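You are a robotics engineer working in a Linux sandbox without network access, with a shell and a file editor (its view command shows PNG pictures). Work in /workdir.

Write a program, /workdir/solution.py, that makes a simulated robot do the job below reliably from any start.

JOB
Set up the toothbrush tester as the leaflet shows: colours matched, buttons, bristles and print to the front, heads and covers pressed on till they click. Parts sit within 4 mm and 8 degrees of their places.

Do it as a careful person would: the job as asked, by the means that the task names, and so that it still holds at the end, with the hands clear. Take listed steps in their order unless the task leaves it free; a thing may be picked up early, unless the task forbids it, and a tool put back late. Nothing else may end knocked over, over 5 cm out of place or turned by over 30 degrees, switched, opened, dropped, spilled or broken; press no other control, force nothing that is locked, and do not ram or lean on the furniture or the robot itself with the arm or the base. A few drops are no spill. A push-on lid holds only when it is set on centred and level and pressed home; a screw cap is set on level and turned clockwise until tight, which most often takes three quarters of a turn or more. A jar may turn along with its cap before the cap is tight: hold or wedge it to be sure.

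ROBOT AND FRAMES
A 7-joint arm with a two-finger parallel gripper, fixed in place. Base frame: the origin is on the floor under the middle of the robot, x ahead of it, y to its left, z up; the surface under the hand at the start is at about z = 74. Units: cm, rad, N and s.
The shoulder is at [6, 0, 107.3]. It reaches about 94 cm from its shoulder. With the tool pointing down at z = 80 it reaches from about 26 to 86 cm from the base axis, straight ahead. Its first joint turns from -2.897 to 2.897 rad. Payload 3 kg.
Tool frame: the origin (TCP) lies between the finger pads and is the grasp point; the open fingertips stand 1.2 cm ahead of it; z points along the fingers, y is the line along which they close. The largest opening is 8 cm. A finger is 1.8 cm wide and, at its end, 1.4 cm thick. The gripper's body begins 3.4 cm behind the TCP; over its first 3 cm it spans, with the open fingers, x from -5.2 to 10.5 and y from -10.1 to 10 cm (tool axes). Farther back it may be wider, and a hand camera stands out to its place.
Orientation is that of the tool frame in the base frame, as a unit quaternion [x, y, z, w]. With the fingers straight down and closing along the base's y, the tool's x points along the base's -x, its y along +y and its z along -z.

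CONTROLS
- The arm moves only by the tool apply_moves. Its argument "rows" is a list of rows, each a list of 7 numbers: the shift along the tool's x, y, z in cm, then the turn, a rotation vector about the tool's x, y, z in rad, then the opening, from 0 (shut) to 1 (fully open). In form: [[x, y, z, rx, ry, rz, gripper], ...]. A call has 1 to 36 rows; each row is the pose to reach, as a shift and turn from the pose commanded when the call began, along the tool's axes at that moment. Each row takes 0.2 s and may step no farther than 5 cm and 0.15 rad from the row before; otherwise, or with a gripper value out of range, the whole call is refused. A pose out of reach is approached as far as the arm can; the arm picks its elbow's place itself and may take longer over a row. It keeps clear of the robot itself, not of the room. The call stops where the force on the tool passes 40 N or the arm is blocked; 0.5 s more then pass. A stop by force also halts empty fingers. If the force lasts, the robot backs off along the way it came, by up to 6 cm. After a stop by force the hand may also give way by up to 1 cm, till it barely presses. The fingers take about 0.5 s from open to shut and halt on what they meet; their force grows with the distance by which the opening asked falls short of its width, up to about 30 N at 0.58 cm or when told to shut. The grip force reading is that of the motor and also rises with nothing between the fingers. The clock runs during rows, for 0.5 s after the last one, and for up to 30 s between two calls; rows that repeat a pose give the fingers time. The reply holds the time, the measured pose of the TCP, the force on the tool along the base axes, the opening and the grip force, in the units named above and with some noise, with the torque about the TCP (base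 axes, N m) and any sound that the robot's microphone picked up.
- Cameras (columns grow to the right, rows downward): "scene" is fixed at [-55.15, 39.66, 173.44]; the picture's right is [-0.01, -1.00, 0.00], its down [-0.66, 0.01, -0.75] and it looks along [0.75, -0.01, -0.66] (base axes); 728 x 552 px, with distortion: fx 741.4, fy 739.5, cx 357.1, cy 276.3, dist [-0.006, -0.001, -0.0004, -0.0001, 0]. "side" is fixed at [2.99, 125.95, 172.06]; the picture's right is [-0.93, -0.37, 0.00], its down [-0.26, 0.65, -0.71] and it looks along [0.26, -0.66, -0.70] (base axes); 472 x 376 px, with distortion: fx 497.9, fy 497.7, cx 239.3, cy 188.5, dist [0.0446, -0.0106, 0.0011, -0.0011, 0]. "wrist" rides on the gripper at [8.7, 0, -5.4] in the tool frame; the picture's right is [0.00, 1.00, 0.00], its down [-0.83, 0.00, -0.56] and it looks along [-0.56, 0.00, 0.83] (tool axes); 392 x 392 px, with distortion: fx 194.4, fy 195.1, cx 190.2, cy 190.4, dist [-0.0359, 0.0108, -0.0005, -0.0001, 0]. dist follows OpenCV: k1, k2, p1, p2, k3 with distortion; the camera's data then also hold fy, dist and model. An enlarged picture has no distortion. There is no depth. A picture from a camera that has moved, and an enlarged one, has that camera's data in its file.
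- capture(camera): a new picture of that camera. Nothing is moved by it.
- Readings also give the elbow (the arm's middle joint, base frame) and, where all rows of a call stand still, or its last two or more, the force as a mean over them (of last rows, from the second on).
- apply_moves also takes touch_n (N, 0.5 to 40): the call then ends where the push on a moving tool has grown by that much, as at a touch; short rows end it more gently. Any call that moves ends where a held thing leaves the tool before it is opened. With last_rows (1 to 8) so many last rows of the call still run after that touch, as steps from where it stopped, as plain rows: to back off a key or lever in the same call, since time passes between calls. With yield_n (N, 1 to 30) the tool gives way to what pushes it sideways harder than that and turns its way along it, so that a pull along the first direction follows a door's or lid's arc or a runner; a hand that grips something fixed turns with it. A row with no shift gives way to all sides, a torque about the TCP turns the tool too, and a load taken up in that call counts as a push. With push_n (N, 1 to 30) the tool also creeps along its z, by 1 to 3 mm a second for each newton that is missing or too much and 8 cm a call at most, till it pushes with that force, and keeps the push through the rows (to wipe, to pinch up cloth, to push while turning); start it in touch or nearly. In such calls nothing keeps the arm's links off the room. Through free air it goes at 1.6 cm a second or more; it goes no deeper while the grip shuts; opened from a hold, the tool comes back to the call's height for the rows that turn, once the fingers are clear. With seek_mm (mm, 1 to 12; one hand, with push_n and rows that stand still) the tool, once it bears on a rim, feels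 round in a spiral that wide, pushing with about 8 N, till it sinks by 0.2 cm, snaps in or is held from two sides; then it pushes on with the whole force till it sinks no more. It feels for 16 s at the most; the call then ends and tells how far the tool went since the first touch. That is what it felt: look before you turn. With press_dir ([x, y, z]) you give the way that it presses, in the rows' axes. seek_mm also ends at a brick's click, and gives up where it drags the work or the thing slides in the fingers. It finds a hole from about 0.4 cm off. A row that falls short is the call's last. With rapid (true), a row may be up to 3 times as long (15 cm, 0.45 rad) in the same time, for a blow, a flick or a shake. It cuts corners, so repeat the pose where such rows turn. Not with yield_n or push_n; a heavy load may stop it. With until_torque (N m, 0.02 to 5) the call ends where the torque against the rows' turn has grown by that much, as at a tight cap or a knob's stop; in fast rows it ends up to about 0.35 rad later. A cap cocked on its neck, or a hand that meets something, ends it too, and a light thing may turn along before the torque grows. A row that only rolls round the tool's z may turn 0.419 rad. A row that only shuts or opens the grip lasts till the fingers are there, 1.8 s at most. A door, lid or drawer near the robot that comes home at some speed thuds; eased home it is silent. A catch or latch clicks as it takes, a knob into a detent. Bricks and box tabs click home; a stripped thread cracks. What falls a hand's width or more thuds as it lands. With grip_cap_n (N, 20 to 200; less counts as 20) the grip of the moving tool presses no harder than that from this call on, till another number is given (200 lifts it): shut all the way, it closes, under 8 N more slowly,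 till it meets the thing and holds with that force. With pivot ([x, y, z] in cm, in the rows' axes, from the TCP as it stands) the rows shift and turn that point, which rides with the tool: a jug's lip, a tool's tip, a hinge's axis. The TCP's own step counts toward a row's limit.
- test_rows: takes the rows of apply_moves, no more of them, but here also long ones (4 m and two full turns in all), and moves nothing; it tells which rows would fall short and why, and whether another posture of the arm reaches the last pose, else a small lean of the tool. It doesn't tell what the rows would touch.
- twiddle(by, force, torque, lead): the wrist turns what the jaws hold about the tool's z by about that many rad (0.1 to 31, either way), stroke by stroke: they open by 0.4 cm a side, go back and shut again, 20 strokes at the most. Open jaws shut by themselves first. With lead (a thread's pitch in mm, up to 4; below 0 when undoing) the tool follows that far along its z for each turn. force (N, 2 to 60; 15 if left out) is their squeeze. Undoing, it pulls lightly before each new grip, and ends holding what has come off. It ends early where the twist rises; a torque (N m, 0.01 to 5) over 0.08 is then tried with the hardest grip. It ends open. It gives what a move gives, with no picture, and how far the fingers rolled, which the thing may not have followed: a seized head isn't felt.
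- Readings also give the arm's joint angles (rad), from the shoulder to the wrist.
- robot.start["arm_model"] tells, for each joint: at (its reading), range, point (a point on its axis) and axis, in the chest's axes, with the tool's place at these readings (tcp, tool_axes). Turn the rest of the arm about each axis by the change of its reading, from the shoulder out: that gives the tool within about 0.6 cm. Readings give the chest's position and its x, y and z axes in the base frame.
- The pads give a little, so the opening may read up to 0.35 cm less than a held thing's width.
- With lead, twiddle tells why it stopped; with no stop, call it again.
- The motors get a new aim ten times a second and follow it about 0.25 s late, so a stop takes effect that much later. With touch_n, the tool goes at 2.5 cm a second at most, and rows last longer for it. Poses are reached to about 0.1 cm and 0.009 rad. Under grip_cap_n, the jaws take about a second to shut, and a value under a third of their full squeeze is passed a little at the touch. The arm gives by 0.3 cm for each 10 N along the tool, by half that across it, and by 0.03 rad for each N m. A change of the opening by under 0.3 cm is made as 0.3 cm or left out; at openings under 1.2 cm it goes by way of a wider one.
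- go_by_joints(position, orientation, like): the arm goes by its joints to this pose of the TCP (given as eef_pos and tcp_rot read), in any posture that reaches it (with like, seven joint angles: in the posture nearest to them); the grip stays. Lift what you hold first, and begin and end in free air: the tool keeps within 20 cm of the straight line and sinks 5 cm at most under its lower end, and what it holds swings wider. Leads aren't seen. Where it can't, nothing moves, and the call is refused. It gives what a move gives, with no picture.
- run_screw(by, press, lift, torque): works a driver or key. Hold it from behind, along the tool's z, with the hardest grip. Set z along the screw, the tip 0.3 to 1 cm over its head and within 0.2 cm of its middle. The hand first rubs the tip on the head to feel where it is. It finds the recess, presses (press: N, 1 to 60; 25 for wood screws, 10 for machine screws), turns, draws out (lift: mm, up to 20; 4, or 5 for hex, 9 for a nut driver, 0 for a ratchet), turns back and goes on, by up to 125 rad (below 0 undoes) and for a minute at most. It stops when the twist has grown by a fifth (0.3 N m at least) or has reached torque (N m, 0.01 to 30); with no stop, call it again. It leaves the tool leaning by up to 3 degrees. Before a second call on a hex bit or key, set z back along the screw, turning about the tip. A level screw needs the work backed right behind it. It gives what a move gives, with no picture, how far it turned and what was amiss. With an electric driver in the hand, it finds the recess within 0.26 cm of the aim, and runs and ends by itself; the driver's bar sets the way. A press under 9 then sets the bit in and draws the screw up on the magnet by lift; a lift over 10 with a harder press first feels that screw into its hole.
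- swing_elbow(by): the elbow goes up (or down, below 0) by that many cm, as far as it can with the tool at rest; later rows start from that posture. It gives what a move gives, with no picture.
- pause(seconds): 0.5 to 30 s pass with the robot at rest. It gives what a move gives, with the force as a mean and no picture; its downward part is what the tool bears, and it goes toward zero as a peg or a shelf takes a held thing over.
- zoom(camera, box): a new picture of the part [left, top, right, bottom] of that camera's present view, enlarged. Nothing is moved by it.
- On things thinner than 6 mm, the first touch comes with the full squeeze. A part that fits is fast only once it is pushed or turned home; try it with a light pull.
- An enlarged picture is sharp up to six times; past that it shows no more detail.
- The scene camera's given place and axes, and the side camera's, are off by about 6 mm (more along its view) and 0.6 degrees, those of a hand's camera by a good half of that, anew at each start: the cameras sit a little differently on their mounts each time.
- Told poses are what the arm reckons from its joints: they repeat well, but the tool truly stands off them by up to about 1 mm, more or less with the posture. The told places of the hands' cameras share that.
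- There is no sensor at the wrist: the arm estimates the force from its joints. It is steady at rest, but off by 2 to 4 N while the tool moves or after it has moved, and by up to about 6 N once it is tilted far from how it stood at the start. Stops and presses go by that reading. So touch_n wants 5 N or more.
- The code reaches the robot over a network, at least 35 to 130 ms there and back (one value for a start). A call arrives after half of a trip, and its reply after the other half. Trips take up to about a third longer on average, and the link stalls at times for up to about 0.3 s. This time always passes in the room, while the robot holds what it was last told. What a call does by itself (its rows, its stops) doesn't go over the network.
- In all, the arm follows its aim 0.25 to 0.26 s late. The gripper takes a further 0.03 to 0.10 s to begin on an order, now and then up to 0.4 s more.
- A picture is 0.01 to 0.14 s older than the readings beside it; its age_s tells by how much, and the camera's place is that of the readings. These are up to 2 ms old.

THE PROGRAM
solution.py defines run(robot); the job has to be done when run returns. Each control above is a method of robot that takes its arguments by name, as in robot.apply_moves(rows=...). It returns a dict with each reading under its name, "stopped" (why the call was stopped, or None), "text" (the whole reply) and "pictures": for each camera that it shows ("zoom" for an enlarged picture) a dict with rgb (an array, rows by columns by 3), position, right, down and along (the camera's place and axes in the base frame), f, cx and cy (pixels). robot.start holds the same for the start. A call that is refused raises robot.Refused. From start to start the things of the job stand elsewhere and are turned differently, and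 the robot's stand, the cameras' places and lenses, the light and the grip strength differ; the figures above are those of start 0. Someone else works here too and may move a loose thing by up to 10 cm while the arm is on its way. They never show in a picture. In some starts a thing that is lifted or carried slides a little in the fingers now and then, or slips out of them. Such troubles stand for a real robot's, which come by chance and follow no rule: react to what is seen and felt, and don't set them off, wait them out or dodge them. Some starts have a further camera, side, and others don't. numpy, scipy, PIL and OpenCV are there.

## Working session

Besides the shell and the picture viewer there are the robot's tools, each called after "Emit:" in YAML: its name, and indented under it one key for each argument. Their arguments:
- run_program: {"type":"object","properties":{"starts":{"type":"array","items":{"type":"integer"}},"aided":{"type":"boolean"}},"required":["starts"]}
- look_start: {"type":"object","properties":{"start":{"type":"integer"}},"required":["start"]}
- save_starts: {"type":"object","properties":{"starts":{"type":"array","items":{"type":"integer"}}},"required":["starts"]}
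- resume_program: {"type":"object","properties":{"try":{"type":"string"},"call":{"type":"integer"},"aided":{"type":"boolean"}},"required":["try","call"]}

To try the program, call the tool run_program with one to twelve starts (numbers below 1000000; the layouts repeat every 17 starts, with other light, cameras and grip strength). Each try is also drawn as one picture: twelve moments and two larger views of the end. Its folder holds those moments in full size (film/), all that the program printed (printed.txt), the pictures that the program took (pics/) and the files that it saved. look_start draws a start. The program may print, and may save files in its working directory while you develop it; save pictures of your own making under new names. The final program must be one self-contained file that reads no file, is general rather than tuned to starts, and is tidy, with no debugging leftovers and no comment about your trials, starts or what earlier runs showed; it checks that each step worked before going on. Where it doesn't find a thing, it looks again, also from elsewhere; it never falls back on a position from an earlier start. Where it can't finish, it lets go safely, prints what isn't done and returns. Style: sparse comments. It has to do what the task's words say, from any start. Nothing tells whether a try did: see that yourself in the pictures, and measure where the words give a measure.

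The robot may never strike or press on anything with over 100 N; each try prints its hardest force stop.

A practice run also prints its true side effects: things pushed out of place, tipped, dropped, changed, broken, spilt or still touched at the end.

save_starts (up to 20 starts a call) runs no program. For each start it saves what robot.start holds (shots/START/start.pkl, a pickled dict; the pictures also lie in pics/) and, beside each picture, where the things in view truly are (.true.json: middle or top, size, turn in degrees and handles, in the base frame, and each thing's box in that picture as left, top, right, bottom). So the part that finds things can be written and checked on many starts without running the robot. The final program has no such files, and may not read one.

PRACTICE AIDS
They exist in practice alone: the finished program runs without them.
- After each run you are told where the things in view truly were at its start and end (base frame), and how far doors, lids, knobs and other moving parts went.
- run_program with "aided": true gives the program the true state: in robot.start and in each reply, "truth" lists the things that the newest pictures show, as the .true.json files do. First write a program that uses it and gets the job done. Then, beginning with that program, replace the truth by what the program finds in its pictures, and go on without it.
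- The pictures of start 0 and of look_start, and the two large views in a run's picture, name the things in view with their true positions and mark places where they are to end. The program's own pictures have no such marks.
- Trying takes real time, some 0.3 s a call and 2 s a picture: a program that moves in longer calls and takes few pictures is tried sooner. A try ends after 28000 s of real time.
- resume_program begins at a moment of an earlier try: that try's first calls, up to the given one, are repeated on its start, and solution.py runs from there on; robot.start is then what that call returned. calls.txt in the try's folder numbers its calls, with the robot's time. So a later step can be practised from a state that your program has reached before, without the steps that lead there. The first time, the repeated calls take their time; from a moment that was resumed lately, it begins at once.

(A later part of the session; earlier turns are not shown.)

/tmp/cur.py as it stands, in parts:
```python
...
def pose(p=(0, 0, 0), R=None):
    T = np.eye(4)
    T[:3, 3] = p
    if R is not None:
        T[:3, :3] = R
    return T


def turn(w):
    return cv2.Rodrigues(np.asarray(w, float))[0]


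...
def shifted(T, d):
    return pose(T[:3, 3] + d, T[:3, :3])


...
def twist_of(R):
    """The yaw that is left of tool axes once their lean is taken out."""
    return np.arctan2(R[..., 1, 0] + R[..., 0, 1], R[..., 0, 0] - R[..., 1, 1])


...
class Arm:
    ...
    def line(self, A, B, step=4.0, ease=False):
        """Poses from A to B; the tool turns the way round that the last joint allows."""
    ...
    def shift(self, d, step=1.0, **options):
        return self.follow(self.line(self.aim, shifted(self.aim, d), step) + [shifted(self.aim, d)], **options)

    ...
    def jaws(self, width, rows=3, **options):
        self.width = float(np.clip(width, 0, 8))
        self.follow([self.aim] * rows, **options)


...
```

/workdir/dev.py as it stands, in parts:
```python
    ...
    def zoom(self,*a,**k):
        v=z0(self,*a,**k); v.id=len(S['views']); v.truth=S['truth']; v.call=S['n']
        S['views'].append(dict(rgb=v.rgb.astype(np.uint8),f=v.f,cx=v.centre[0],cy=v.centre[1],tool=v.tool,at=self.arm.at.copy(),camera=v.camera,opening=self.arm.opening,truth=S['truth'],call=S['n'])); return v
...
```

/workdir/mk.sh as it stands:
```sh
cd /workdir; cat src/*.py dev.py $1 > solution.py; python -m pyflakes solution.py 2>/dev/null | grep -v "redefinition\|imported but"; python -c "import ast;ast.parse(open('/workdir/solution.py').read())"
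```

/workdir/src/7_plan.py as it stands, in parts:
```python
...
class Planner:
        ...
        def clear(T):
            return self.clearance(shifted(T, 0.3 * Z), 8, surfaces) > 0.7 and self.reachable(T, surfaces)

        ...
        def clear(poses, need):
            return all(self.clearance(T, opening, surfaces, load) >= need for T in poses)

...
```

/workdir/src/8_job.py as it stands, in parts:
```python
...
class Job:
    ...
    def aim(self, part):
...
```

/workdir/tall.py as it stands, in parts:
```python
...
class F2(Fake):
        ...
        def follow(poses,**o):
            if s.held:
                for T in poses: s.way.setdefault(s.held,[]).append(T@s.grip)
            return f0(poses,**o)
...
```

View /workdir/runs/045_start1021/film.png

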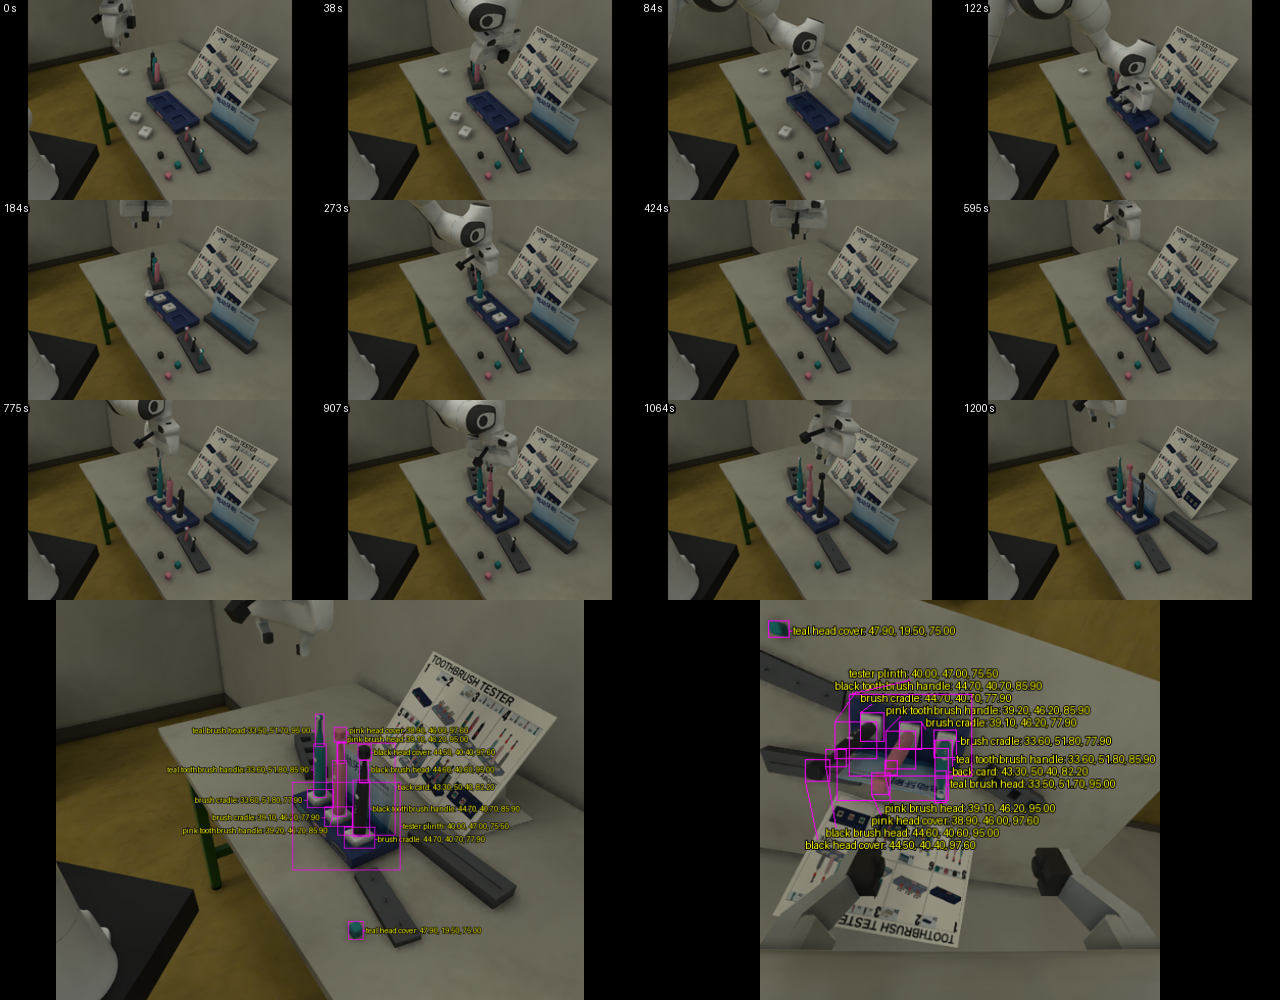

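```bash
cd /workdir && awk '$2>355 && $2<520{printf "%s:%s:%s  ", $1,$2,substr($4,1,4)} END{print ""}' runs/045_start1021/calls.txt | fold -w 220; ls runs/045_start1021/pics | sed -n '100,170p' | grep png | tr '\n' ' '; cat xr.py; cat mkstate.py
```

```text
215:356.8:appl  216:357.9:go_b  217:359.4:appl  218:359.5:zoom  219:360.8:appl  220:363.7:appl  221:365.5:appl  222:367.8:appl  223:367.9:zoom  224:374.7:appl  225:375.7:appl  226:379.5:appl  227:380.6:go_b  228:382.9:ap
pl  229:383.0:zoom  230:390.9:appl  231:392.1:appl  232:392.1:zoom  233:392.3:zoom  234:393.7:appl  235:398.0:appl  236:399.4:appl  237:400.7:appl  238:402.1:appl  239:403.4:appl  240:404.8:appl  241:406.1:appl  242:407.
5:appl  243:408.9:appl  244:410.2:appl  245:411.6:appl  246:412.9:appl  247:414.3:appl  248:415.0:appl  249:416.6:appl  250:418.9:appl  251:419.0:zoom  252:423.6:appl  253:423.6:zoom  254:427.8:appl  255:428.6:go_b  256:
428.7:zoom  257:431.9:appl  258:432.8:appl  259:432.9:zoom  260:452.9:appl  261:454.1:appl  262:457.2:appl  263:459.0:appl  264:460.5:appl  265:461.5:appl  266:462.2:appl  267:463.8:appl  268:466.2:appl  269:466.2:zoom  
270:468.6:appl  271:469.7:appl  272:475.3:appl  273:476.7:appl  274:478.1:appl  275:479.4:appl  276:480.8:appl  277:482.1:appl  278:483.5:appl  279:484.8:appl  280:486.2:appl  281:487.5:appl  282:488.9:appl  283:490.2:ap
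pl  284:491.2:appl  285:492.6:appl  286:493.9:appl  287:496.3:appl  288:497.6:appl  289:497.7:zoom  290:500.0:appl  291:501.2:appl  292:502.1:appl  293:507.6:appl  294:508.9:appl  295:510.3:appl  296:511.6:appl  297:513.
0:appl  298:514.4:appl  299:515.7:appl  300:517.1:appl  301:518.4:appl  302:519.8:appl  
174_zoom.png 176_zoom.png 182_zoom.png 185_zoom.png 186_zoom.png 188_zoom.png 189_zoom.png 193_zoom.png 197_zoom.png 200_zoom.png 206_zoom.png 209_zoom.png 210_zoom.png 212_zoom.png 213_zoom.png 217_zoom.png 221_zoom.png 224_zoom.png 230_zoom.png 234_zoom.png 235_zoom.png 236_zoom.png 237_zoom.png 240_zoom.png 241_zoom.png 244_zoom.png 248_zoom.png 253_zoom.png 258_zoom.png 265_zoom.png 268_zoom.png 269_zoom.png 288_zoom.png 291_zoom.png 294_zoom.png 297_zoom.png 
# resume with the twelve brush parts done
def experiment(robot):
    j=Job(robot); t=j.table; m,O,cT=pickle.load(open('/workdir/state.pkl','rb')); j.eye.mount=m; O=list(O)
    for th in [t.plinth,t.leaflet,*t.holders.values(),*t.parts[:12]]:
        i=[k for k,o in enumerate(O) if o[:2]==(th.kind,th.ink)][0]; th.T=O.pop(i)[2]
    for k in range(3):
        c,h,e,o=t.parts[k:12:3]; c.base,c.seat=t.plinth,tuple(apply(inverse(t.plinth.T),c.T[:3,3])); h.base,h.seat=c,(0,0,2.2); e.base,e.seat=h,(0,0,13.); o.base,o.seat=e,(0,-.3,5.1); e.clicked=o.clicked=True
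    for p in t.parts[:12]: p.done=True
    card=t.parts[-1]; card.base,card.seat=t.plinth,(0,4.6,1.2); card.lost=cT; card.fallen=globals().get('FALLEN',True); card.tries=TRIES-globals().get('LEFT',7)
    j.prepare=j.survey; j.work()
# python mkstate.py RUNDIR : saves what the job knew just before the card, for xr.py
from ld import *
import sys
V,F,m=pickle.load(open(sys.argv[1]+'/log.pkl','rb'))
f=[f for f in F if f['kind']=='card' and tuple(f['slack'])==(1,1,0.2,0.02,0.02,0.1)][0]
pickle.dump((m,f['others'],f['T']),open('/workdir/state.pkl','wb'))
```

```bash
cd /workdir && grep -h -B3 -A12 "^PRESS_TOP" runs/*/out.txt | cut -c1-170 | head -120; grep -c "^PRESS_TOP" runs/*/out.txt | grep -v ":0"
```

```text
(no output)
```

```bash
cd /workdir && cat > /tmp/m.py <<'E'
import glob,cv2,numpy as np,sys
d='runs/045_start1021'
calls=[l.split() for l in open(d+'/calls.txt')]
z=[int(c[0]) for c in calls if c[-1] in('zoom',)]
p=sorted(glob.glob(d+'/pics/*_zoom.png'))
print(len(z),len(p),p[:3],z[:3])
sel=[(c,f) for c,f in zip(z,p) if 222<=c<=312]
ims=[]
for c,f in sel:
    im=cv2.resize(cv2.imread(f),(320,320)); cv2.putText(im,f'{c} {f[-12:-9]}',(4,18),0,0.6,(0,255,255),2); ims.append(im)
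while len(ims)%4: ims.append(ims[0]*0)
cv2.imwrite('v/m1021.png',np.vstack([np.hstack(ims[i:i+4]) for i in range(0,len(ims),4)]))
E
python /tmp/m.py
```

```text
142 142 ['runs/045_start1021/pics/007_zoom.png', 'runs/045_start1021/pics/011_zoom.png', 'runs/045_start1021/pics/014_zoom.png'] [6, 9, 12]
```

View /workdir/v/m1021.png

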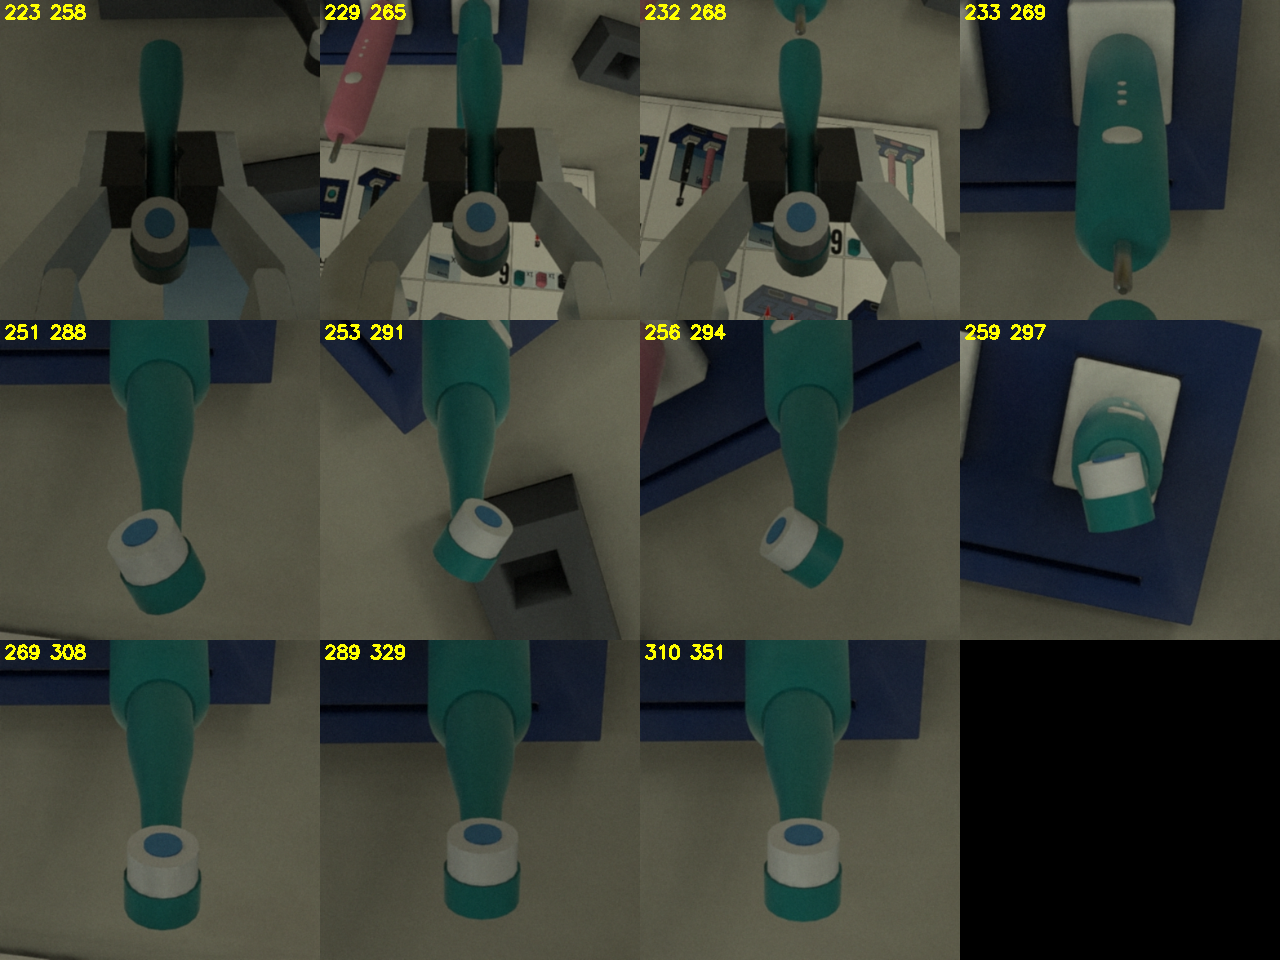

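```bash
cd /workdir && cat > xh.py <<'E'
def experiment(robot):
    j=Job(robot); arm=j.arm; arm.width=0
    def rep(tag): print(tag,'z %.2f'%arm.at[2,3],'F',arm.force,'op',arm.opening,arm.sounds); arm.sounds.clear()
    def look(tag):
        r=robot.zoom(camera='wrist',box=[130,100,260,230])
        print(tag,[(t['name'],t['centre'],t['yaw'],t['tilt']) for t in r.get('truth',[]) if 'teal' in t['name']])
    rep('start'); print(robot.start['text'][:600]); look('start')
    arm.shift(-2.55*Z,0.12,touch_n=11); rep('touch'); look('touch')
    for i in range(12):
        arm.shift(-0.2*Z,0.07); rep(i)
        if i%2: look(i)
        if arm.force[2]>33: break
    arm.follow([shifted(arm.aim,(arm.at[2,3]-arm.aim[2,3])*Z)]); rep('ease')
    arm.jaws(arm.opening+2.6,4); rep('open'); look('open')
E
sh mk.sh xh.py
```

```text
(no output)
```

Emit:
resume_program:
  try: "045_start1021"
  call: 234
  aided: true

```text
start 1021: the program ran to its end; ended at 417 s after 25 calls; force stops 0; side effects: none; picture: runs/046_start1021/film.png
truly, at the start (base frame, cm): brush cradle middle [26.0, 39.2, 75.6], turned 178.0 degrees; teal toothbrush handle middle [25.7, 72.6, 82.0], turned -65.0 degrees; brush cradle middle [32.7, 31.5, 75.6], turned -11.0 degrees; pink toothbrush handle middle [28.3, 67.0, 82.0], turned -65.0 degrees; brush cradle middle [5.8, 75.8, 75.6], turned 61.0 degrees; black toothbrush handle middle [23.0, 78.2, 82.0], turned -65.0 degrees; back card middle [64.8, 40.4, 81.4], turned -42.0 degrees; teal brush head middle [55.1, 22.0, 78.7], turned -56.0 degrees; teal head cover middle [47.9, 19.5, 75.0], turned -46.0 degrees; pink brush head middle [49.0, 31.2, 78.7], turned -56.0 degrees; pink head cover middle [45.7, 14.4, 75.0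], turned -27.0 degrees; black brush head middle [52.1, 26.6, 78.7], turned -56.0 degrees; black head cover middle [41.2, 22.1, 75.0], turned -47.0 degrees; tester plinth middle [40.0, 47.0, 75.5], turned -45.0 degrees; handle holder middle [25.7, 72.6, 75.7], turned -65.0 degrees
truly, at the end (base frame, cm): brush cradle middle [33.6, 51.7, 77.9], turned 135.0 degrees; teal toothbrush handle middle [33.6, 51.7, 85.9], turned -46.0 degrees; brush cradle middle [39.1, 46.2, 77.9], turned -45.0 degrees; pink toothbrush handle middle [39.1, 46.2, 85.9], turned -45.0 degrees; brush cradle middle [44.7, 40.6, 77.9], turned 135.0 degrees; black toothbrush handle middle [44.7, 40.6, 85.9], turned -45.0 degrees; back card middle [64.8, 40.4, 81.4], turned -42.0 degrees; teal brush head middle [33.6, 51.6, 95.0], turned -22.0 degrees; teal head cover middle [47.9, 19.5, 75.0], turned -46.0 degrees; pink brush head middle [49.0, 31.2, 78.7], turned -56.0 degrees; pink head cover middle [45.7, 14.4, 75.0], turned -27.0 degrees; black brush head middle [52.0, 26.6, 78.7], turned -56.0 degrees; black head cover middle [41.2, 22.1, 75.0], turned -47.0 degrees; tester plinth middle [40.0, 47.0, 75.5], turned -45.0 degrees; handle holder middle [25.7, 72.6, 75.7], turned -65.0 degrees; leaflet middle [62.0, 71.1, 87.3], turned -55.0 degrees
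```

```bash
cd /workdir && cut -c1-330 runs/046_start1021/out.txt; grep -h -A1 "snap" runs/044*/out.txt | cut -c1-200 | head -40
```

```text
start z 98.42 F [-1.7  1.7  0.7] op 0.78 []
time_s: 393.7
eef_pos: [33.7, 51.87, 98.42]
tcp_rot: [-0.375, 0.927, -0.005, 0.0]
force: [-1.7, 1.7, 0.7]
torque: [-0.2, -0.27, 0.27]
opening: 0.78
finger_force: 36.8
joint angles: [1.042, 0.216, 0.044, 2.019, -0.021, 0.913, 0.328]
elbow: [13.18, 13.0, 136.41]
joints allow a turn about the tool's z of: [1.745, -4.014]
chest position: [0.01, -0.01, 107.32]
chest axes: [[1.0, 0.0, 0.0], [0.0, 1.0, 0.0], [0.0, 0.0, 1.0]]
start [('teal toothbrush handle', [33.6, 51.6, 85.9], -45.0, 0), ('teal brush head', [33.6, 51.6, 96.7], -21.0, 1), ('teal head cover', [47.9, 19.5, 75.0], -46.0, 0)]
   !! teal brush head [33.6, 51.6, 96.7] -21.0 -> [33.6, 51.6, 95.5] -21.0 tilt 1 uv None
   [3] {'touch_n': 11} uv None F [-1.9, -0.3, 3.5] op 0.74 in row 19: TOUCH 
touch z 97.15 F [-1.9 -0.3  3.5] op 0.74 []
touch [('teal toothbrush handle', [33.6, 51.7, 85.9], -45.0, 0), ('teal brush head', [33.6, 51.6, 95.5], -21.0, 1), ('teal head cover', [47.9, 19.5, 75.0], -46.0, 0)]
0 z 97.14 F [-1.7 -0.7  8. ] op 0.74 []
1 z 97.14 F [-1.3  0.1 11.3] op 0.74 []
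1 [('teal toothbrush handle', [33.6, 51.7, 85.9], -45.0, 0), ('teal brush head', [33.6, 51.7, 95.5], -21.0, 1), ('teal head cover', [47.9, 19.5, 75.0], -46.0, 0)]
2 z 97.10 F [-1.6 -0.5 11.8] op 0.74 []
3 z 97.04 F [-2.5  0.  14.1] op 0.74 []
3 [('teal toothbrush handle', [33.7, 51.7, 85.9], -45.0, 1), ('teal brush head', [33.7, 51.7, 95.4], -21.0, 1), ('teal head cover', [47.9, 19.5, 75.0], -46.0, 0)]
4 z 97.00 F [-2.8 -0.1 17.1] op 0.74 []
5 z 96.58 F [-0.8  0.  14.2] op 0.74 []
5 [('teal toothbrush handle', [33.7, 51.7, 85.9], -45.0, 0), ('teal brush head', [33.6, 51.7, 94.9], -22.0, 0), ('teal head cover', [47.9, 19.5, 75.0], -46.0, 0)]
6 z 96.58 F [-0.8 -0.3 17.5] op 0.74 []
7 z 96.57 F [-1.6 -1.2 21.3] op 0.74 []
7 [('teal toothbrush handle', [33.7, 51.8, 85.9], -46.0, 1), ('teal brush head', [33.7, 51.7, 94.9], -22.0, 1), ('teal head cover', [47.9, 19.5, 75.0], -46.0, 0)]
8 z 96.59 F [-2.6 -0.9 24.4] op 0.74 []
9 z 96.59 F [-2.7 -0.3 27.2] op 0.74 []
9 [('teal toothbrush handle', [33.7, 51.8, 85.9], -46.0, 1), ('teal brush head', [33.7, 51.8, 94.9], -22.0, 1), ('teal head cover', [47.9, 19.5, 75.0], -46.0, 0)]
10 z 96.58 F [-2.3  0.  30.2] op 0.74 []
11 z 96.58 F [-2.7  0.9 34.7] op 0.74 []
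11 [('teal toothbrush handle', [33.7, 51.8, 85.9], -46.0, 1), ('teal brush head', [33.8, 51.9, 94.9], -22.0, 1), ('teal head cover', [47.9, 19.5, 75.0], -46.0, 0)]
ease z 96.59 F [-1.9  1.9  1.2] op 0.78 []
open z 96.50 F [-1.3  1.2  0.3] op 3.35 []
open [('teal toothbrush handle', [33.6, 51.7, 85.9], -46.0, 0), ('teal brush head', [33.6, 51.6, 95.0], -22.0, 0), ('teal head cover', [47.9, 19.5, 75.0], -46.0, 0)]
END calls 25 t 417.2 done 0
   [276] {} uv [-7.8 -1.1 22.4] F [-0.3, 1.8, 12.5] op 0.78  snap
  push True F [-0.3  1.8 12.5] short 0.02 
--
   [306] {} uv [ 0.1 -0.9 22.4] F [-1.2, 1.2, 10.8] op 0.81  snap
  push True F [-1.2  1.2 10.8] short 0.04 
--
   [337] {} uv [ 7.8 -0.9 22.4] F [-1.6, 1.1, 14.7] op 0.81  snap
  push True F [-1.6  1.1 14.7] short 0.05 
--
   [364] {} uv [-7.8 -1.2 24.5] F [1.1, 0.3, 19.0] op 1.86  snap
  push True F [ 1.1  0.3 19. ] short -0.07 
--
   [396] {} uv [-0.1 -1.1 24.5] F [0.1, 1.1, 21.6] op 1.86  snap
  push True F [ 0.1  1.1 21.6] short -0.00 
--
   [427] {} uv [ 7.9 -1.2 24.5] F [0.5, 0.8, 14.5] op 1.86  snap
  push True F [ 0.5  0.8 14.5] short -0.05 
--
   [206] {} uv [-7.8 -0.9 22.3] F [0.9, 0.7, 18.8] op 0.85  snap
  push True F [ 0.9  0.7 18.8] short 0.05 
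--
   [237] {} uv [-0.  -0.9 22.3] F [1.2, 0.7, 16.3] op 0.85  snap
  push True F [ 1.2  0.7 16.3] short -0.02 
--
   [268] {} uv [ 7.8 -0.9 22.3] F [3.1, 1.2, 15.5] op 0.85  snap
  push True F [ 3.1  1.2 15.5] short 0.06 
--
   [298] {} uv [-7.8 -1.4 24.1] F [2.2, -0.2, 13.2] op 1.89  snap
  push True F [ 2.2 -0.2 13.2] short -0.06 
--
   [422] {} uv [-0.  -1.4 24.4] F [1.6, 0.9, 22.0] op 1.86  snap
  push True F [ 1.6  0.9 22. ] short -0.04 
--
   [451] {} uv [ 7.8 -1.2 24.4] F [0.2, 2.2, 23.4] op 1.89  snap
  push True F [ 0.2  2.2 23.4] short -0.08 
--
   [196] {} uv [-7.8 -1.1 22.5] F [-1.5, -0.2, 9.3] op 0.79  snap
  push True F [-1.5 -0.2  9.3] short 0.04 
--
   [227] {} uv [ 0.  -1.  22.5] F [-2.8, -2.2, 8.9] op 0.81  snap
```

```bash
cd /workdir && cat > xh.py <<'E'
def experiment(robot):
    j=Job(robot); arm=j.arm
    def rep(tag):
        r=robot.zoom(camera='wrist',box=[130,100,260,230])
        print(tag,'z %.2f'%arm.at[2,3],'yaw %.0f'%np.degrees(twist_of(arm.at)),'F',arm.force,'op',arm.opening,arm.sounds,[(t['name'][5:],t['centre'],t['yaw'],t['tilt']) for t in r.get('truth',[]) if 'teal' in t['name'] and 'cover' not in t['name']]); arm.sounds.clear()
    rep('start'); arm.jaws(0,5); rep('shut')
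    for i in range(7):
        arm.follow([pose(arm.aim[:3,3],turn(-0.07*Z)@arm.aim[:3,:3])]*2); rep(f'turn {i}')
    arm.follow([pose(arm.aim[:3,3],turn(0.08*Z)@arm.aim[:3,:3])]*2); rep('back')
    for i in range(4):
        arm.shift(0.15*Z,0.07); rep(f'pull {i}')
    for i in range(9):
        arm.shift(-0.2*Z,0.07); rep(f'push {i}')
        if arm.force[2]>30: break
E
sh mk.sh xh.py
```

```text
(no output)
```

Emit:
resume_program:
  try: "045_start1021"
  call: 262
  aided: true

```text
start 1021: the program ran to its end; ended at 486 s after 46 calls; force stops 0; side effects: tb teal head is still touched; picture: runs/047_start1021/film.png
truly, at the start (base frame, cm): brush cradle middle [26.0, 39.2, 75.6], turned 178.0 degrees; teal toothbrush handle middle [25.7, 72.6, 82.0], turned -65.0 degrees; brush cradle middle [32.7, 31.5, 75.6], turned -11.0 degrees; pink toothbrush handle middle [28.3, 67.0, 82.0], turned -65.0 degrees; brush cradle middle [5.8, 75.8, 75.6], turned 61.0 degrees; black toothbrush handle middle [23.0, 78.2, 82.0], turned -65.0 degrees; back card middle [64.8, 40.4, 81.4], turned -42.0 degrees; teal brush head middle [55.1, 22.0, 78.7], turned -56.0 degrees; teal head cover middle [47.9, 19.5, 75.0], turned -46.0 degrees; pink brush head middle [49.0, 31.2, 78.7], turned -56.0 degrees; pink head cover middle [45.7, 14.4, 75.0], turned -27.0 degrees; black brush head middle [52.1, 26.6, 78.7], turned -56.0 degrees; black head cover middle [41.2, 22.1, 75.0], turned -47.0 degrees; tester plinth middle [40.0, 47.0, 75.5], turned -45.0 degrees; handle holder middle [25.7, 72.6, 75.7], turned -65.0 degrees
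truly, at the end (base frame, cm): brush cradle middle [33.6, 51.7, 77.9], turned 135.0 degrees; teal toothbrush handle middle [33.6, 51.7, 85.9], turned -44.0 degrees; brush cradle middle [39.1, 46.2, 77.9], turned -45.0 degrees; pink toothbrush handle middle [39.1, 46.2, 85.9], turned -45.0 degrees; brush cradle middle [44.7, 40.6, 77.9], turned 135.0 degrees; black toothbrush handle middle [44.7, 40.6, 85.9], turned -45.0 degrees; back card middle [64.8, 40.4, 81.4], turned -42.0 degrees; teal brush head middle [33.6, 51.8, 94.9], turned -66.0 degrees; teal head cover middle [47.9, 19.5, 75.0], turned -46.0 degrees; pink brush head middle [49.0, 31.2, 78.7], turned -56.0 degrees; pink head cover middle [45.7, 14.4, 75.0], turned -27.0 degrees; black brush head middle [52.0, 26.6, 78.7], turned -56.0 degrees; black head cover middle [41.2, 22.1, 75.0], turned -47.0 degrees; tester plinth middle [40.0, 47.0, 75.5], turned -45.0 degrees; handle holder middle [25.7, 72.6, 75.7], turned -65.0 degrees; leaflet middle [62.0, 71.1, 87.3], turned -55.0 degrees
```

```bash
cd /workdir && cut -c1-250 runs/047_start1021/out.txt | grep -v "^   \["
```

```text
start z 96.61 yaw -111 F [-1.7 -0.2  1. ] op 2.73 [] [('toothbrush handle', [33.6, 51.6, 85.9], -45.0, 0), ('brush head', [33.5, 51.5, 95.0], -44.0, 0)]
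shut z 96.62 yaw -111 F [-1.7 -0.1  0.9] op 0.78 [] [('toothbrush handle', [33.6, 51.6, 85.9], -45.0, 0), ('brush head', [33.5, 51.5, 95.0], -44.0, 0)]
turn 0 z 96.62 yaw -115 F [-0.8  0.5 -1. ] op 0.78 [] [('toothbrush handle', [33.6, 51.6, 85.9], -49.0, 0), ('brush head', [33.5, 51.5, 95.0], -48.0, 0)]
turn 1 z 96.62 yaw -119 F [-1.4  1.2 -0.9] op 0.78 [] [('toothbrush handle', [33.6, 51.6, 85.9], -49.0, 0), ('brush head', [33.5, 51.6, 95.0], -52.0, 0)]
turn 2 z 96.62 yaw -123 F [-0.3 -0.9  0.4] op 0.78 [] [('toothbrush handle', [33.6, 51.6, 85.9], -49.0, 0), ('brush head', [33.5, 51.6, 95.0], -56.0, 0)]
turn 3 z 96.62 yaw -127 F [-0.8  0.3  1.5] op 0.78 [] [('toothbrush handle', [33.6, 51.6, 85.9], -49.0, 0), ('brush head', [33.5, 51.6, 95.0], -60.0, 0)]
turn 4 z 96.62 yaw -131 F [-0.2  0.6  0.1] op 0.78 [] [('toothbrush handle', [33.6, 51.6, 85.9], -49.0, 0), ('brush head', [33.5, 51.6, 95.0], -64.0, 0)]
turn 5 z 96.62 yaw -135 F [0.4 1.9 0.4] op 0.78 [] [('toothbrush handle', [33.6, 51.6, 85.9], -49.0, 0), ('brush head', [33.5, 51.6, 95.0], -68.0, 0)]
turn 6 z 96.62 yaw -139 F [-1.6 -1.2  0.4] op 0.78 [] [('toothbrush handle', [33.6, 51.6, 85.9], -49.0, 0), ('brush head', [33.5, 51.6, 95.0], -72.0, 0)]
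back z 96.62 yaw -134 F [-2.1  0.2  0.5] op 0.78 [] [('toothbrush handle', [33.6, 51.6, 85.9], -44.0, 0), ('brush head', [33.5, 51.6, 95.0], -67.0, 0)]
pull 0 z 96.66 yaw -134 F [-1.9  0.6 -1.1] op 0.78 [] [('toothbrush handle', [33.6, 51.7, 86.0], -44.0, 0), ('brush head', [33.5, 51.6, 95.0], -67.0, 0)]
pull 1 z 96.82 yaw -134 F [-1.4  0.3 -1.5] op 0.78 [] [('toothbrush handle', [33.6, 51.6, 86.1], -44.0, 0), ('brush head', [33.5, 51.6, 95.2], -67.0, 0)]
pull 2 z 97.00 yaw -134 F [-0.7  0.5 -0.3] op 0.78 [] [('toothbrush handle', [33.6, 51.6, 86.3], -44.0, 0), ('brush head', [33.5, 51.6, 95.4], -67.0, 0)]
pull 3 z 97.12 yaw -134 F [-1.   0.8 -0.5] op 0.78 [] [('toothbrush handle', [33.6, 51.6, 86.4], -44.0, 0), ('brush head', [33.5, 51.6, 95.5], -67.0, 0)]
push 0 z 96.97 yaw -134 F [-0.8 -0.3 -0.2] op 0.78 [] [('toothbrush handle', [33.6, 51.6, 86.3], -44.0, 0), ('brush head', [33.5, 51.6, 95.3], -67.0, 0)]
push 1 z 96.76 yaw -134 F [-0.8 -0.7  0.2] op 0.78 [] [('toothbrush handle', [33.6, 51.6, 86.1], -44.0, 0), ('brush head', [33.5, 51.6, 95.1], -67.0, 0)]
push 2 z 96.59 yaw -134 F [-1.1 -0.2  0.4] op 0.78 [] [('toothbrush handle', [33.6, 51.6, 85.9], -44.0, 0), ('brush head', [33.5, 51.6, 95.0], -67.0, 0)]
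push 3 z 96.59 yaw -134 F [-1.2 -0.5  4.7] op 0.74 [] [('toothbrush handle', [33.6, 51.6, 85.9], -44.0, 0), ('brush head', [33.5, 51.6, 95.0], -67.0, 0)]
push 4 z 96.61 yaw -134 F [-0.9  0.4  8.1] op 0.74 [] [('toothbrush handle', [33.6, 51.7, 85.9], -44.0, 0), ('brush head', [33.5, 51.7, 95.0], -67.0, 0)]
push 5 z 96.61 yaw -134 F [-1.1  0.4 11.2] op 0.74 [] [('toothbrush handle', [33.6, 51.7, 85.9], -44.0, 0), ('brush head', [33.5, 51.7, 94.9], -67.0, 0)]
push 6 z 96.60 yaw -134 F [-1.3  0.5 14.6] op 0.74 [] [('toothbrush handle', [33.6, 51.7, 85.9], -44.0, 0), ('brush head', [33.5, 51.7, 94.9], -67.0, 0)]
push 7 z 96.58 yaw -134 F [-1.4  0.3 18.3] op 0.74 [] [('toothbrush handle', [33.6, 51.7, 85.9], -44.0, 0), ('brush head', [33.5, 51.7, 94.9], -67.0, 0)]
push 8 z 96.58 yaw -134 F [-2.5 -1.3 21.5] op 0.74 [] [('toothbrush handle', [33.6, 51.7, 85.9], -44.0, 1), ('brush head', [33.5, 51.8, 94.9], -66.0, 1)]
END calls 46 t 486.0 done 0
```

```bash
cd /workdir && tail -5 runs/046_start1021/calls.txt; head -3 runs/046_start1021/calls.txt; sed -n '258,270p' runs/045_start1021/calls.txt; cat runs/047_start1021/calls.txt | sed -n '255,266p'
```

```text
255 414.8 s apply_moves
256 414.9 s zoom
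257 415.6 s apply_moves
258 417.2 s apply_moves
259 417.2 s zoom
1 0.1 s capture
2 1.4 s apply_moves
3 4.8 s apply_moves
258 432.8 s apply_moves
259 432.9 s zoom
260 452.9 s apply_moves
261 454.1 s apply_moves
262 457.2 s apply_moves
263 459.0 s apply_moves
264 460.5 s apply_moves
265 461.5 s apply_moves
266 462.2 s apply_moves
267 463.8 s apply_moves
268 466.2 s apply_moves
269 466.2 s zoom
270 468.6 s apply_moves
255 429.0 s go_by_joints
256 429.0 s zoom
257 432.2 s apply_moves
258 433.2 s apply_moves
259 433.2 s zoom
260 453.1 s apply_moves
261 454.2 s apply_moves
262 457.4 s apply_moves
263 457.4 s capture
264 457.5 s zoom
265 459.3 s apply_moves
266 459.3 s zoom
```

Emit:
resume_program:
  try: "046_start1021"
  call: 259
  aided: true

```text
start 1021: the program ran to its end; ended at 446 s after 46 calls; force stops 0; side effects: tb teal head is still touched; picture: runs/048_start1021/film.png
truly, at the start (base frame, cm): brush cradle middle [26.0, 39.2, 75.6], turned 178.0 degrees; teal toothbrush handle middle [25.7, 72.6, 82.0], turned -65.0 degrees; brush cradle middle [32.7, 31.5, 75.6], turned -11.0 degrees; pink toothbrush handle middle [28.3, 67.0, 82.0], turned -65.0 degrees; brush cradle middle [5.8, 75.8, 75.6], turned 61.0 degrees; black toothbrush handle middle [23.0, 78.2, 82.0], turned -65.0 degrees; back card middle [64.8, 40.4, 81.4], turned -42.0 degrees; teal brush head middle [55.1, 22.0, 78.7], turned -56.0 degrees; teal head cover middle [47.9, 19.5, 75.0], turned -46.0 degrees; pink brush head middle [49.0, 31.2, 78.7], turned -56.0 degrees; pink head cover middle [45.7, 14.4, 75.0], turned -27.0 degrees; black brush head middle [52.1, 26.6, 78.7], turned -56.0 degrees; black head cover middle [41.2, 22.1, 75.0], turned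 -47.0 degrees; tester plinth middle [40.0, 47.0, 75.5], turned -45.0 degrees; handle holder middle [25.7, 72.6, 75.7], turned -65.0 degrees
truly, at the end (base frame, cm): brush cradle middle [33.6, 51.7, 77.9], turned 135.0 degrees; teal toothbrush handle middle [33.7, 51.8, 85.9], turned -45.0 degrees; brush cradle middle [39.1, 46.2, 77.9], turned -45.0 degrees; pink toothbrush handle middle [39.1, 46.2, 85.9], turned -45.0 degrees; brush cradle middle [44.7, 40.6, 77.9], turned 135.0 degrees; black toothbrush handle middle [44.7, 40.6, 85.9], turned -45.0 degrees; back card middle [64.8, 40.4, 81.4], turned -42.0 degrees; teal brush head middle [33.6, 51.8, 94.9], turned -68.0 degrees; teal head cover middle [47.9, 19.5, 75.0], turned -46.0 degrees; pink brush head middle [49.0, 31.2, 78.7], turned -56.0 degrees; pink head cover middle [45.7, 14.4, 75.0], turned -27.0 degrees; black brush head middle [52.0, 26.6, 78.7], turned -56.0 degrees; black head cover middle [41.2, 22.1, 75.0], turned -47.0 degrees; tester plinth middle [40.0, 47.0, 75.5], turned -45.0 degrees; handle holder middle [25.7, 72.6, 75.7], turned -65.0 degrees; leaflet middle [62.0, 71.1, 87.3], turned -55.0 degrees
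```

```bash
cd /workdir && cut -c1-250 runs/048_start1021/out.txt | grep -v "^   \[" | head -14; grep -c snap runs/048_start1021/out.txt
```

```text
start z 96.37 yaw -136 F [ 0.5  1.4 -0.3] op 3.35 [] [('toothbrush handle', [33.6, 51.6, 85.9], -45.0, 0), ('brush head', [33.6, 51.6, 95.0], -44.0, 0)]
shut z 96.36 yaw -136 F [ 0.6  1.3 -0.3] op 0.82 [] [('toothbrush handle', [33.6, 51.6, 85.9], -45.0, 0), ('brush head', [33.6, 51.5, 95.0], -44.0, 0)]
turn 0 z 96.36 yaw -140 F [-1.7  1.7  0.7] op 0.82 [] [('toothbrush handle', [33.6, 51.7, 85.9], -49.0, 0), ('brush head', [33.6, 51.6, 95.0], -48.0, 0)]
turn 1 z 96.36 yaw -144 F [-0.4  0.4 -0.8] op 0.82 [] [('toothbrush handle', [33.6, 51.7, 85.9], -49.0, 0), ('brush head', [33.6, 51.6, 95.0], -52.0, 0)]
turn 2 z 96.36 yaw -148 F [-1.2 -0.2 -0.1] op 0.82 [] [('toothbrush handle', [33.6, 51.7, 85.9], -49.0, 0), ('brush head', [33.6, 51.6, 95.0], -56.0, 0)]
turn 3 z 96.36 yaw -152 F [-0.9  1.1 -0.1] op 0.82 [] [('toothbrush handle', [33.6, 51.7, 85.9], -49.0, 0), ('brush head', [33.6, 51.6, 95.0], -60.0, 0)]
turn 4 z 96.36 yaw -156 F [-1.9 -0.6  0.7] op 0.82 [] [('toothbrush handle', [33.6, 51.7, 85.9], -49.0, 0), ('brush head', [33.5, 51.6, 95.0], -64.0, 0)]
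turn 5 z 96.36 yaw -160 F [-0.7  1.3 -1.4] op 0.82 [] [('toothbrush handle', [33.6, 51.7, 85.9], -49.0, 0), ('brush head', [33.5, 51.6, 95.0], -68.0, 0)]
turn 6 z 96.36 yaw -164 F [-1.4  1.4  1.2] op 0.82 [] [('toothbrush handle', [33.6, 51.7, 85.9], -49.0, 0), ('brush head', [33.5, 51.7, 95.0], -72.0, 0)]
back z 96.36 yaw -159 F [-1.6 -1.3 -0.2] op 0.82 [] [('toothbrush handle', [33.7, 51.7, 85.9], -45.0, 0), ('brush head', [33.5, 51.6, 95.0], -68.0, 0)]
pull 0 z 96.42 yaw -159 F [-2.  -1.8 -0.7] op 0.82 [] [('toothbrush handle', [33.7, 51.7, 86.0], -45.0, 0), ('brush head', [33.5, 51.6, 95.0], -68.0, 0)]
pull 1 z 96.54 yaw -159 F [-1.6 -0.5 -1.2] op 0.82 [] [('toothbrush handle', [33.6, 51.7, 86.1], -45.0, 0), ('brush head', [33.5, 51.6, 95.2], -68.0, 0)]
pull 2 z 96.76 yaw -159 F [-0.7  0.1 -1.9] op 0.82 [] [('toothbrush handle', [33.6, 51.7, 86.3], -45.0, 0), ('brush head', [33.5, 51.6, 95.4], -68.0, 0)]
pull 3 z 96.87 yaw -159 F [-1.9  0.3 -2.7] op 0.82 [] [('toothbrush handle', [33.6, 51.7, 86.4], -45.0, 0), ('brush head', [33.5, 51.6, 95.5], -68.0, 0)]
0
```

```bash
cd /workdir && cat > xh.py <<'E'
def experiment(robot):
    j=Job(robot); arm=j.arm; arm.width=0
    def rep(tag):
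        r=robot.zoom(camera='wrist',box=[130,100,260,230])
        print(tag,'z %.2f'%arm.at[2,3],'yaw %.0f'%np.degrees(twist_of(arm.at)),'F',arm.force,'op',arm.opening,arm.sounds,r.get('heard'),[(t['name'][5:],t['centre'],t['yaw'],t['tilt']) for t in r.get('truth',[]) if 'teal' in t['name'] and 'cover' not in t['name']]); arm.sounds.clear()
    rep('start')
    arm.shift(-2.55*Z,0.12,touch_n=11); rep('touch')
    for i in range(12):
        arm.shift(-0.2*Z,0.07); rep(i)
        if arm.force[2]>24: break
    arm.follow([shifted(arm.aim,(arm.at[2,3]-arm.aim[2,3])*Z)]); rep('ease')
    for i in range(7):
        arm.follow([pose(arm.aim[:3,3],turn(-0.07*Z)@arm.aim[:3,:3])]*2); rep(f'turn {i}')
    arm.follow([pose(arm.aim[:3,3],turn(0.08*Z)@arm.aim[:3,:3])]*2); rep('back')
    for i in range(3):
        arm.shift(0.15*Z,0.07); rep(f'pull {i}')
    for i in range(12):
        arm.shift(-0.2*Z,0.07); rep(f'push {i}')
        if arm.force[2]>30: break
E
sh mk.sh xh.py
```

```text
(no output)
```

Emit:
resume_program:
  try: "045_start1021"
  call: 234
  aided: true

```text
start 1021: the program ran to its end; ended at 440 s after 68 calls; force stops 0; side effects: tb teal head is still touched; picture: runs/049_start1021/film.png
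truly, at the start (base frame, cm): brush cradle middle [26.0, 39.2, 75.6], turned 178.0 degrees; teal toothbrush handle middle [25.7, 72.6, 82.0], turned -65.0 degrees; brush cradle middle [32.7, 31.5, 75.6], turned -11.0 degrees; pink toothbrush handle middle [28.3, 67.0, 82.0], turned -65.0 degrees; brush cradle middle [5.8, 75.8, 75.6], turned 61.0 degrees; black toothbrush handle middle [23.0, 78.2, 82.0], turned -65.0 degrees; back card middle [64.8, 40.4, 81.4], turned -42.0 degrees; teal brush head middle [55.1, 22.0, 78.7], turned -56.0 degrees; teal head cover middle [47.9, 19.5, 75.0], turned -46.0 degrees; pink brush head middle [49.0, 31.2, 78.7], turned -56.0 degrees; pink head cover middle [45.7, 14.4, 75.0], turned -27.0 degrees; black brush head middle [52.1, 26.6, 78.7], turned -56.0 degrees; black head cover middle [41.2, 22.1, 75.0], turned -47.0 degrees; tester plinth middle [40.0, 47.0, 75.5], turned -45.0 degrees; handle holder middle [25.7, 72.6, 75.7], turned -65.0 degrees
truly, at the end (base frame, cm): brush cradle middle [33.6, 51.7, 77.9], turned 134.0 degrees; teal toothbrush handle middle [33.7, 51.8, 85.9], turned -45.0 degrees; brush cradle middle [39.1, 46.2, 77.9], turned -45.0 degrees; pink toothbrush handle middle [39.1, 46.2, 85.9], turned -45.0 degrees; brush cradle middle [44.7, 40.6, 77.9], turned 135.0 degrees; black toothbrush handle middle [44.7, 40.6, 85.9], turned -45.0 degrees; back card middle [64.8, 40.4, 81.4], turned -42.0 degrees; teal brush head middle [33.6, 51.9, 94.9], turned -68.0 degrees; teal head cover middle [47.9, 19.5, 75.0], turned -46.0 degrees; pink brush head middle [49.0, 31.2, 78.7], turned -56.0 degrees; pink head cover middle [45.7, 14.4, 75.0], turned -27.0 degrees; black brush head middle [52.0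, 26.6, 78.7], turned -56.0 degrees; black head cover middle [41.2, 22.1, 75.0], turned -47.0 degrees; tester plinth middle [40.0, 47.0, 75.5], turned -45.0 degrees; handle holder middle [25.7, 72.6, 75.7], turned -65.0 degrees; leaflet middle [62.0, 71.1, 87.3], turned -55.0 degrees
```

```bash
cd /workdir && cut -c1-250 runs/049_start1021/out.txt | grep -v "^   \[" | sed 's/toothbrush handle/H/; s/brush head/h/' | head -30; grep -c snap runs/049_start1021/out.txt
```

```text
start z 98.42 yaw -136 F [-1.7  1.6  0.6] op 0.82 [] None [('H', [33.6, 51.6, 85.9], -45.0, 0), ('h', [33.5, 51.6, 96.9], -45.0, 0)]
   !! teal h [33.5, 51.6, 96.9] -45.0 -> [33.6, 51.7, 95.5] -45.0 tilt 1 uv None
touch z 96.95 yaw -136 F [-0.3 -0.2  2.7] op 0.82 [] None [('H', [33.6, 51.7, 85.9], -45.0, 0), ('h', [33.6, 51.7, 95.5], -45.0, 1)]
0 z 96.93 yaw -136 F [-0.2  0.4  5.6] op 0.82 [] None [('H', [33.6, 51.7, 85.9], -45.0, 0), ('h', [33.5, 51.6, 95.5], -45.0, 1)]
1 z 96.92 yaw -136 F [-0.7  1.3  9.3] op 0.82 [] None [('H', [33.6, 51.7, 85.9], -45.0, 0), ('h', [33.6, 51.6, 95.5], -45.0, 0)]
2 z 96.89 yaw -136 F [-0.9 -0.2 11.6] op 0.82 [] None [('H', [33.6, 51.7, 85.9], -45.0, 0), ('h', [33.6, 51.7, 95.4], -45.0, 0)]
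3 z 96.82 yaw -136 F [-1.2  0.4 15.2] op 0.82 [] None [('H', [33.6, 51.7, 85.9], -45.0, 0), ('h', [33.6, 51.7, 95.4], -45.0, 0)]
4 z 96.78 yaw -136 F [-0.9  0.3 16.6] op 0.82 [] None [('H', [33.6, 51.7, 85.9], -45.0, 0), ('h', [33.6, 51.7, 95.3], -45.0, 0)]
5 z 96.41 yaw -136 F [-1.3  0.8 14.3] op 0.82 ['snap'] None [('H', [33.7, 51.7, 85.9], -45.0, 0), ('h', [33.6, 51.7, 94.9], -45.0, 0)]
6 z 96.41 yaw -136 F [-1.   0.6 17.7] op 0.82 [] None [('H', [33.6, 51.7, 85.9], -45.0, 0), ('h', [33.6, 51.7, 94.9], -45.0, 0)]
7 z 96.40 yaw -136 F [-0.6 -0.3 21. ] op 0.82 [] None [('H', [33.7, 51.8, 85.9], -45.0, 1), ('h', [33.6, 51.8, 94.9], -45.0, 1)]
8 z 96.40 yaw -136 F [ 0.7  0.6 24.3] op 0.82 [] None [('H', [33.7, 51.8, 85.9], -45.0, 1), ('h', [33.6, 51.8, 94.9], -45.0, 1)]
ease z 96.40 yaw -136 F [-1.3  2.4  3.3] op 0.82 [] None [('H', [33.6, 51.7, 85.9], -45.0, 0), ('h', [33.6, 51.6, 95.0], -45.0, 0)]
turn 0 z 96.40 yaw -140 F [-1.5  0.2  3.2] op 0.82 [] None [('H', [33.6, 51.7, 85.9], -49.0, 0), ('h', [33.5, 51.6, 95.0], -48.0, 0)]
turn 1 z 96.40 yaw -144 F [-0.1 -0.1  1.9] op 0.82 [] None [('H', [33.6, 51.7, 85.9], -49.0, 0), ('h', [33.5, 51.6, 95.0], -52.0, 0)]
turn 2 z 96.40 yaw -148 F [-1.7 -1.   2. ] op 0.82 [] None [('H', [33.6, 51.7, 85.9], -49.0, 0), ('h', [33.5, 51.7, 95.0], -56.0, 0)]
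turn 3 z 96.40 yaw -152 F [-2.4 -0.6  1.5] op 0.82 [] None [('H', [33.6, 51.7, 85.9], -50.0, 0), ('h', [33.5, 51.7, 95.0], -60.0, 0)]
turn 4 z 96.40 yaw -156 F [-0.6  2.   1.9] op 0.82 [] None [('H', [33.6, 51.7, 85.9], -50.0, 0), ('h', [33.5, 51.7, 95.0], -64.0, 0)]
turn 5 z 96.40 yaw -160 F [-0.2  1.1  2.4] op 0.82 [] None [('H', [33.6, 51.7, 85.9], -50.0, 0), ('h', [33.5, 51.7, 95.0], -68.0, 0)]
turn 6 z 96.40 yaw -164 F [1.2 0.6 1.2] op 0.82 [] None [('H', [33.6, 51.7, 85.9], -50.0, 0), ('h', [33.5, 51.7, 95.0], -72.0, 0)]
back z 96.40 yaw -159 F [ 1.  -0.2  3. ] op 0.82 [] None [('H', [33.6, 51.7, 85.9], -45.0, 0), ('h', [33.5, 51.7, 95.0], -68.0, 0)]
pull 0 z 96.45 yaw -159 F [ 0.1  0.5 -1.1] op 0.82 [] None [('H', [33.6, 51.7, 85.9], -45.0, 0), ('h', [33.5, 51.7, 95.0], -68.0, 0)]
pull 1 z 96.62 yaw -159 F [ 0.1 -0.2 -0.8] op 0.82 [] None [('H', [33.6, 51.7, 86.1], -45.0, 0), ('h', [33.5, 51.7, 95.2], -68.0, 0)]
pull 2 z 96.77 yaw -159 F [-0.2  0.9 -1.9] op 0.82 [] None [('H', [33.6, 51.7, 86.3], -45.0, 0), ('h', [33.5, 51.7, 95.3], -68.0, 0)]
push 0 z 96.55 yaw -159 F [-0.7  1.9 -2.8] op 0.82 [] None [('H', [33.6, 51.7, 86.0], -45.0, 0), ('h', [33.5, 51.7, 95.1], -68.0, 0)]
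push 1 z 96.39 yaw -159 F [-0.6  1.5 -0.2] op 0.82 [] None [('H', [33.6, 51.7, 85.9], -45.0, 0), ('h', [33.5, 51.7, 95.0], -68.0, 0)]
push 2 z 96.39 yaw -159 F [-0.9  1.2  4.2] op 0.82 [] None [('H', [33.6, 51.7, 85.9], -45.0, 0), ('h', [33.5, 51.7, 95.0], -68.0, 0)]
push 3 z 96.38 yaw -159 F [-0.9  0.8  9.1] op 0.82 [] None [('H', [33.6, 51.7, 85.9], -45.0, 0), ('h', [33.5, 51.7, 95.0], -68.0, 0)]
push 4 z 96.38 yaw -159 F [-2.5 -0.5 13. ] op 0.82 [] None [('H', [33.6, 51.7, 85.9], -45.0, 0), ('h', [33.5, 51.7, 94.9], -68.0, 0)]
push 5 z 96.38 yaw -159 F [-1.7 -0.4 16.4] op 0.82 [] None [('H', [33.6, 51.8, 85.9], -45.0, 0), ('h', [33.5, 51.8, 94.9], -68.0, 0)]
2
```

```bash
cd /workdir && cat > xh.py <<'E'
def experiment(robot):
    j=Job(robot); arm=j.arm; arm.width=0
    def rep(tag):
        r=robot.zoom(camera='wrist',box=[130,100,260,230])
        print(tag,'z %.2f'%arm.at[2,3],'F %.0f'%arm.force[2],arm.sounds,[(t['centre'][2],t['yaw']) for t in r.get('truth',[]) if 'teal' in t['name'] and 'cover' not in t['name']]); arm.sounds.clear()
    def spin(a): arm.follow(arm.line(arm.aim,pose(arm.aim[:3,3],turn(a*Z)@arm.aim[:3,:3]))+[pose(arm.aim[:3,3],turn(a*Z)@arm.aim[:3,:3])])
    rep('start'); spin(0.42); rep('turned')
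    arm.shift(-2.55*Z,0.12,touch_n=11); rep('touch')
    for i in range(12):
        arm.shift(-0.2*Z,0.07); rep(i)
        if arm.force[2]>24: break
    arm.follow([shifted(arm.aim,(arm.at[2,3]-arm.aim[2,3])*Z)]); rep('ease')
    arm.shift(0.4*Z,0.07); rep('pull'); arm.shift(-0.4*Z,0.07); rep('down')
    for i in range(7):
        spin(-0.07); rep(f'turn {i}')
    spin(0.08); rep('back')
    arm.shift(0.4*Z,0.07); rep('pull'); arm.shift(-0.4*Z,0.07); rep('down')
    for i in range(12):
        arm.shift(-0.2*Z,0.07); rep(f'push {i}')
        if arm.force[2]>30: break
E
sh mk.sh xh.py
```

```text
(no output)
```

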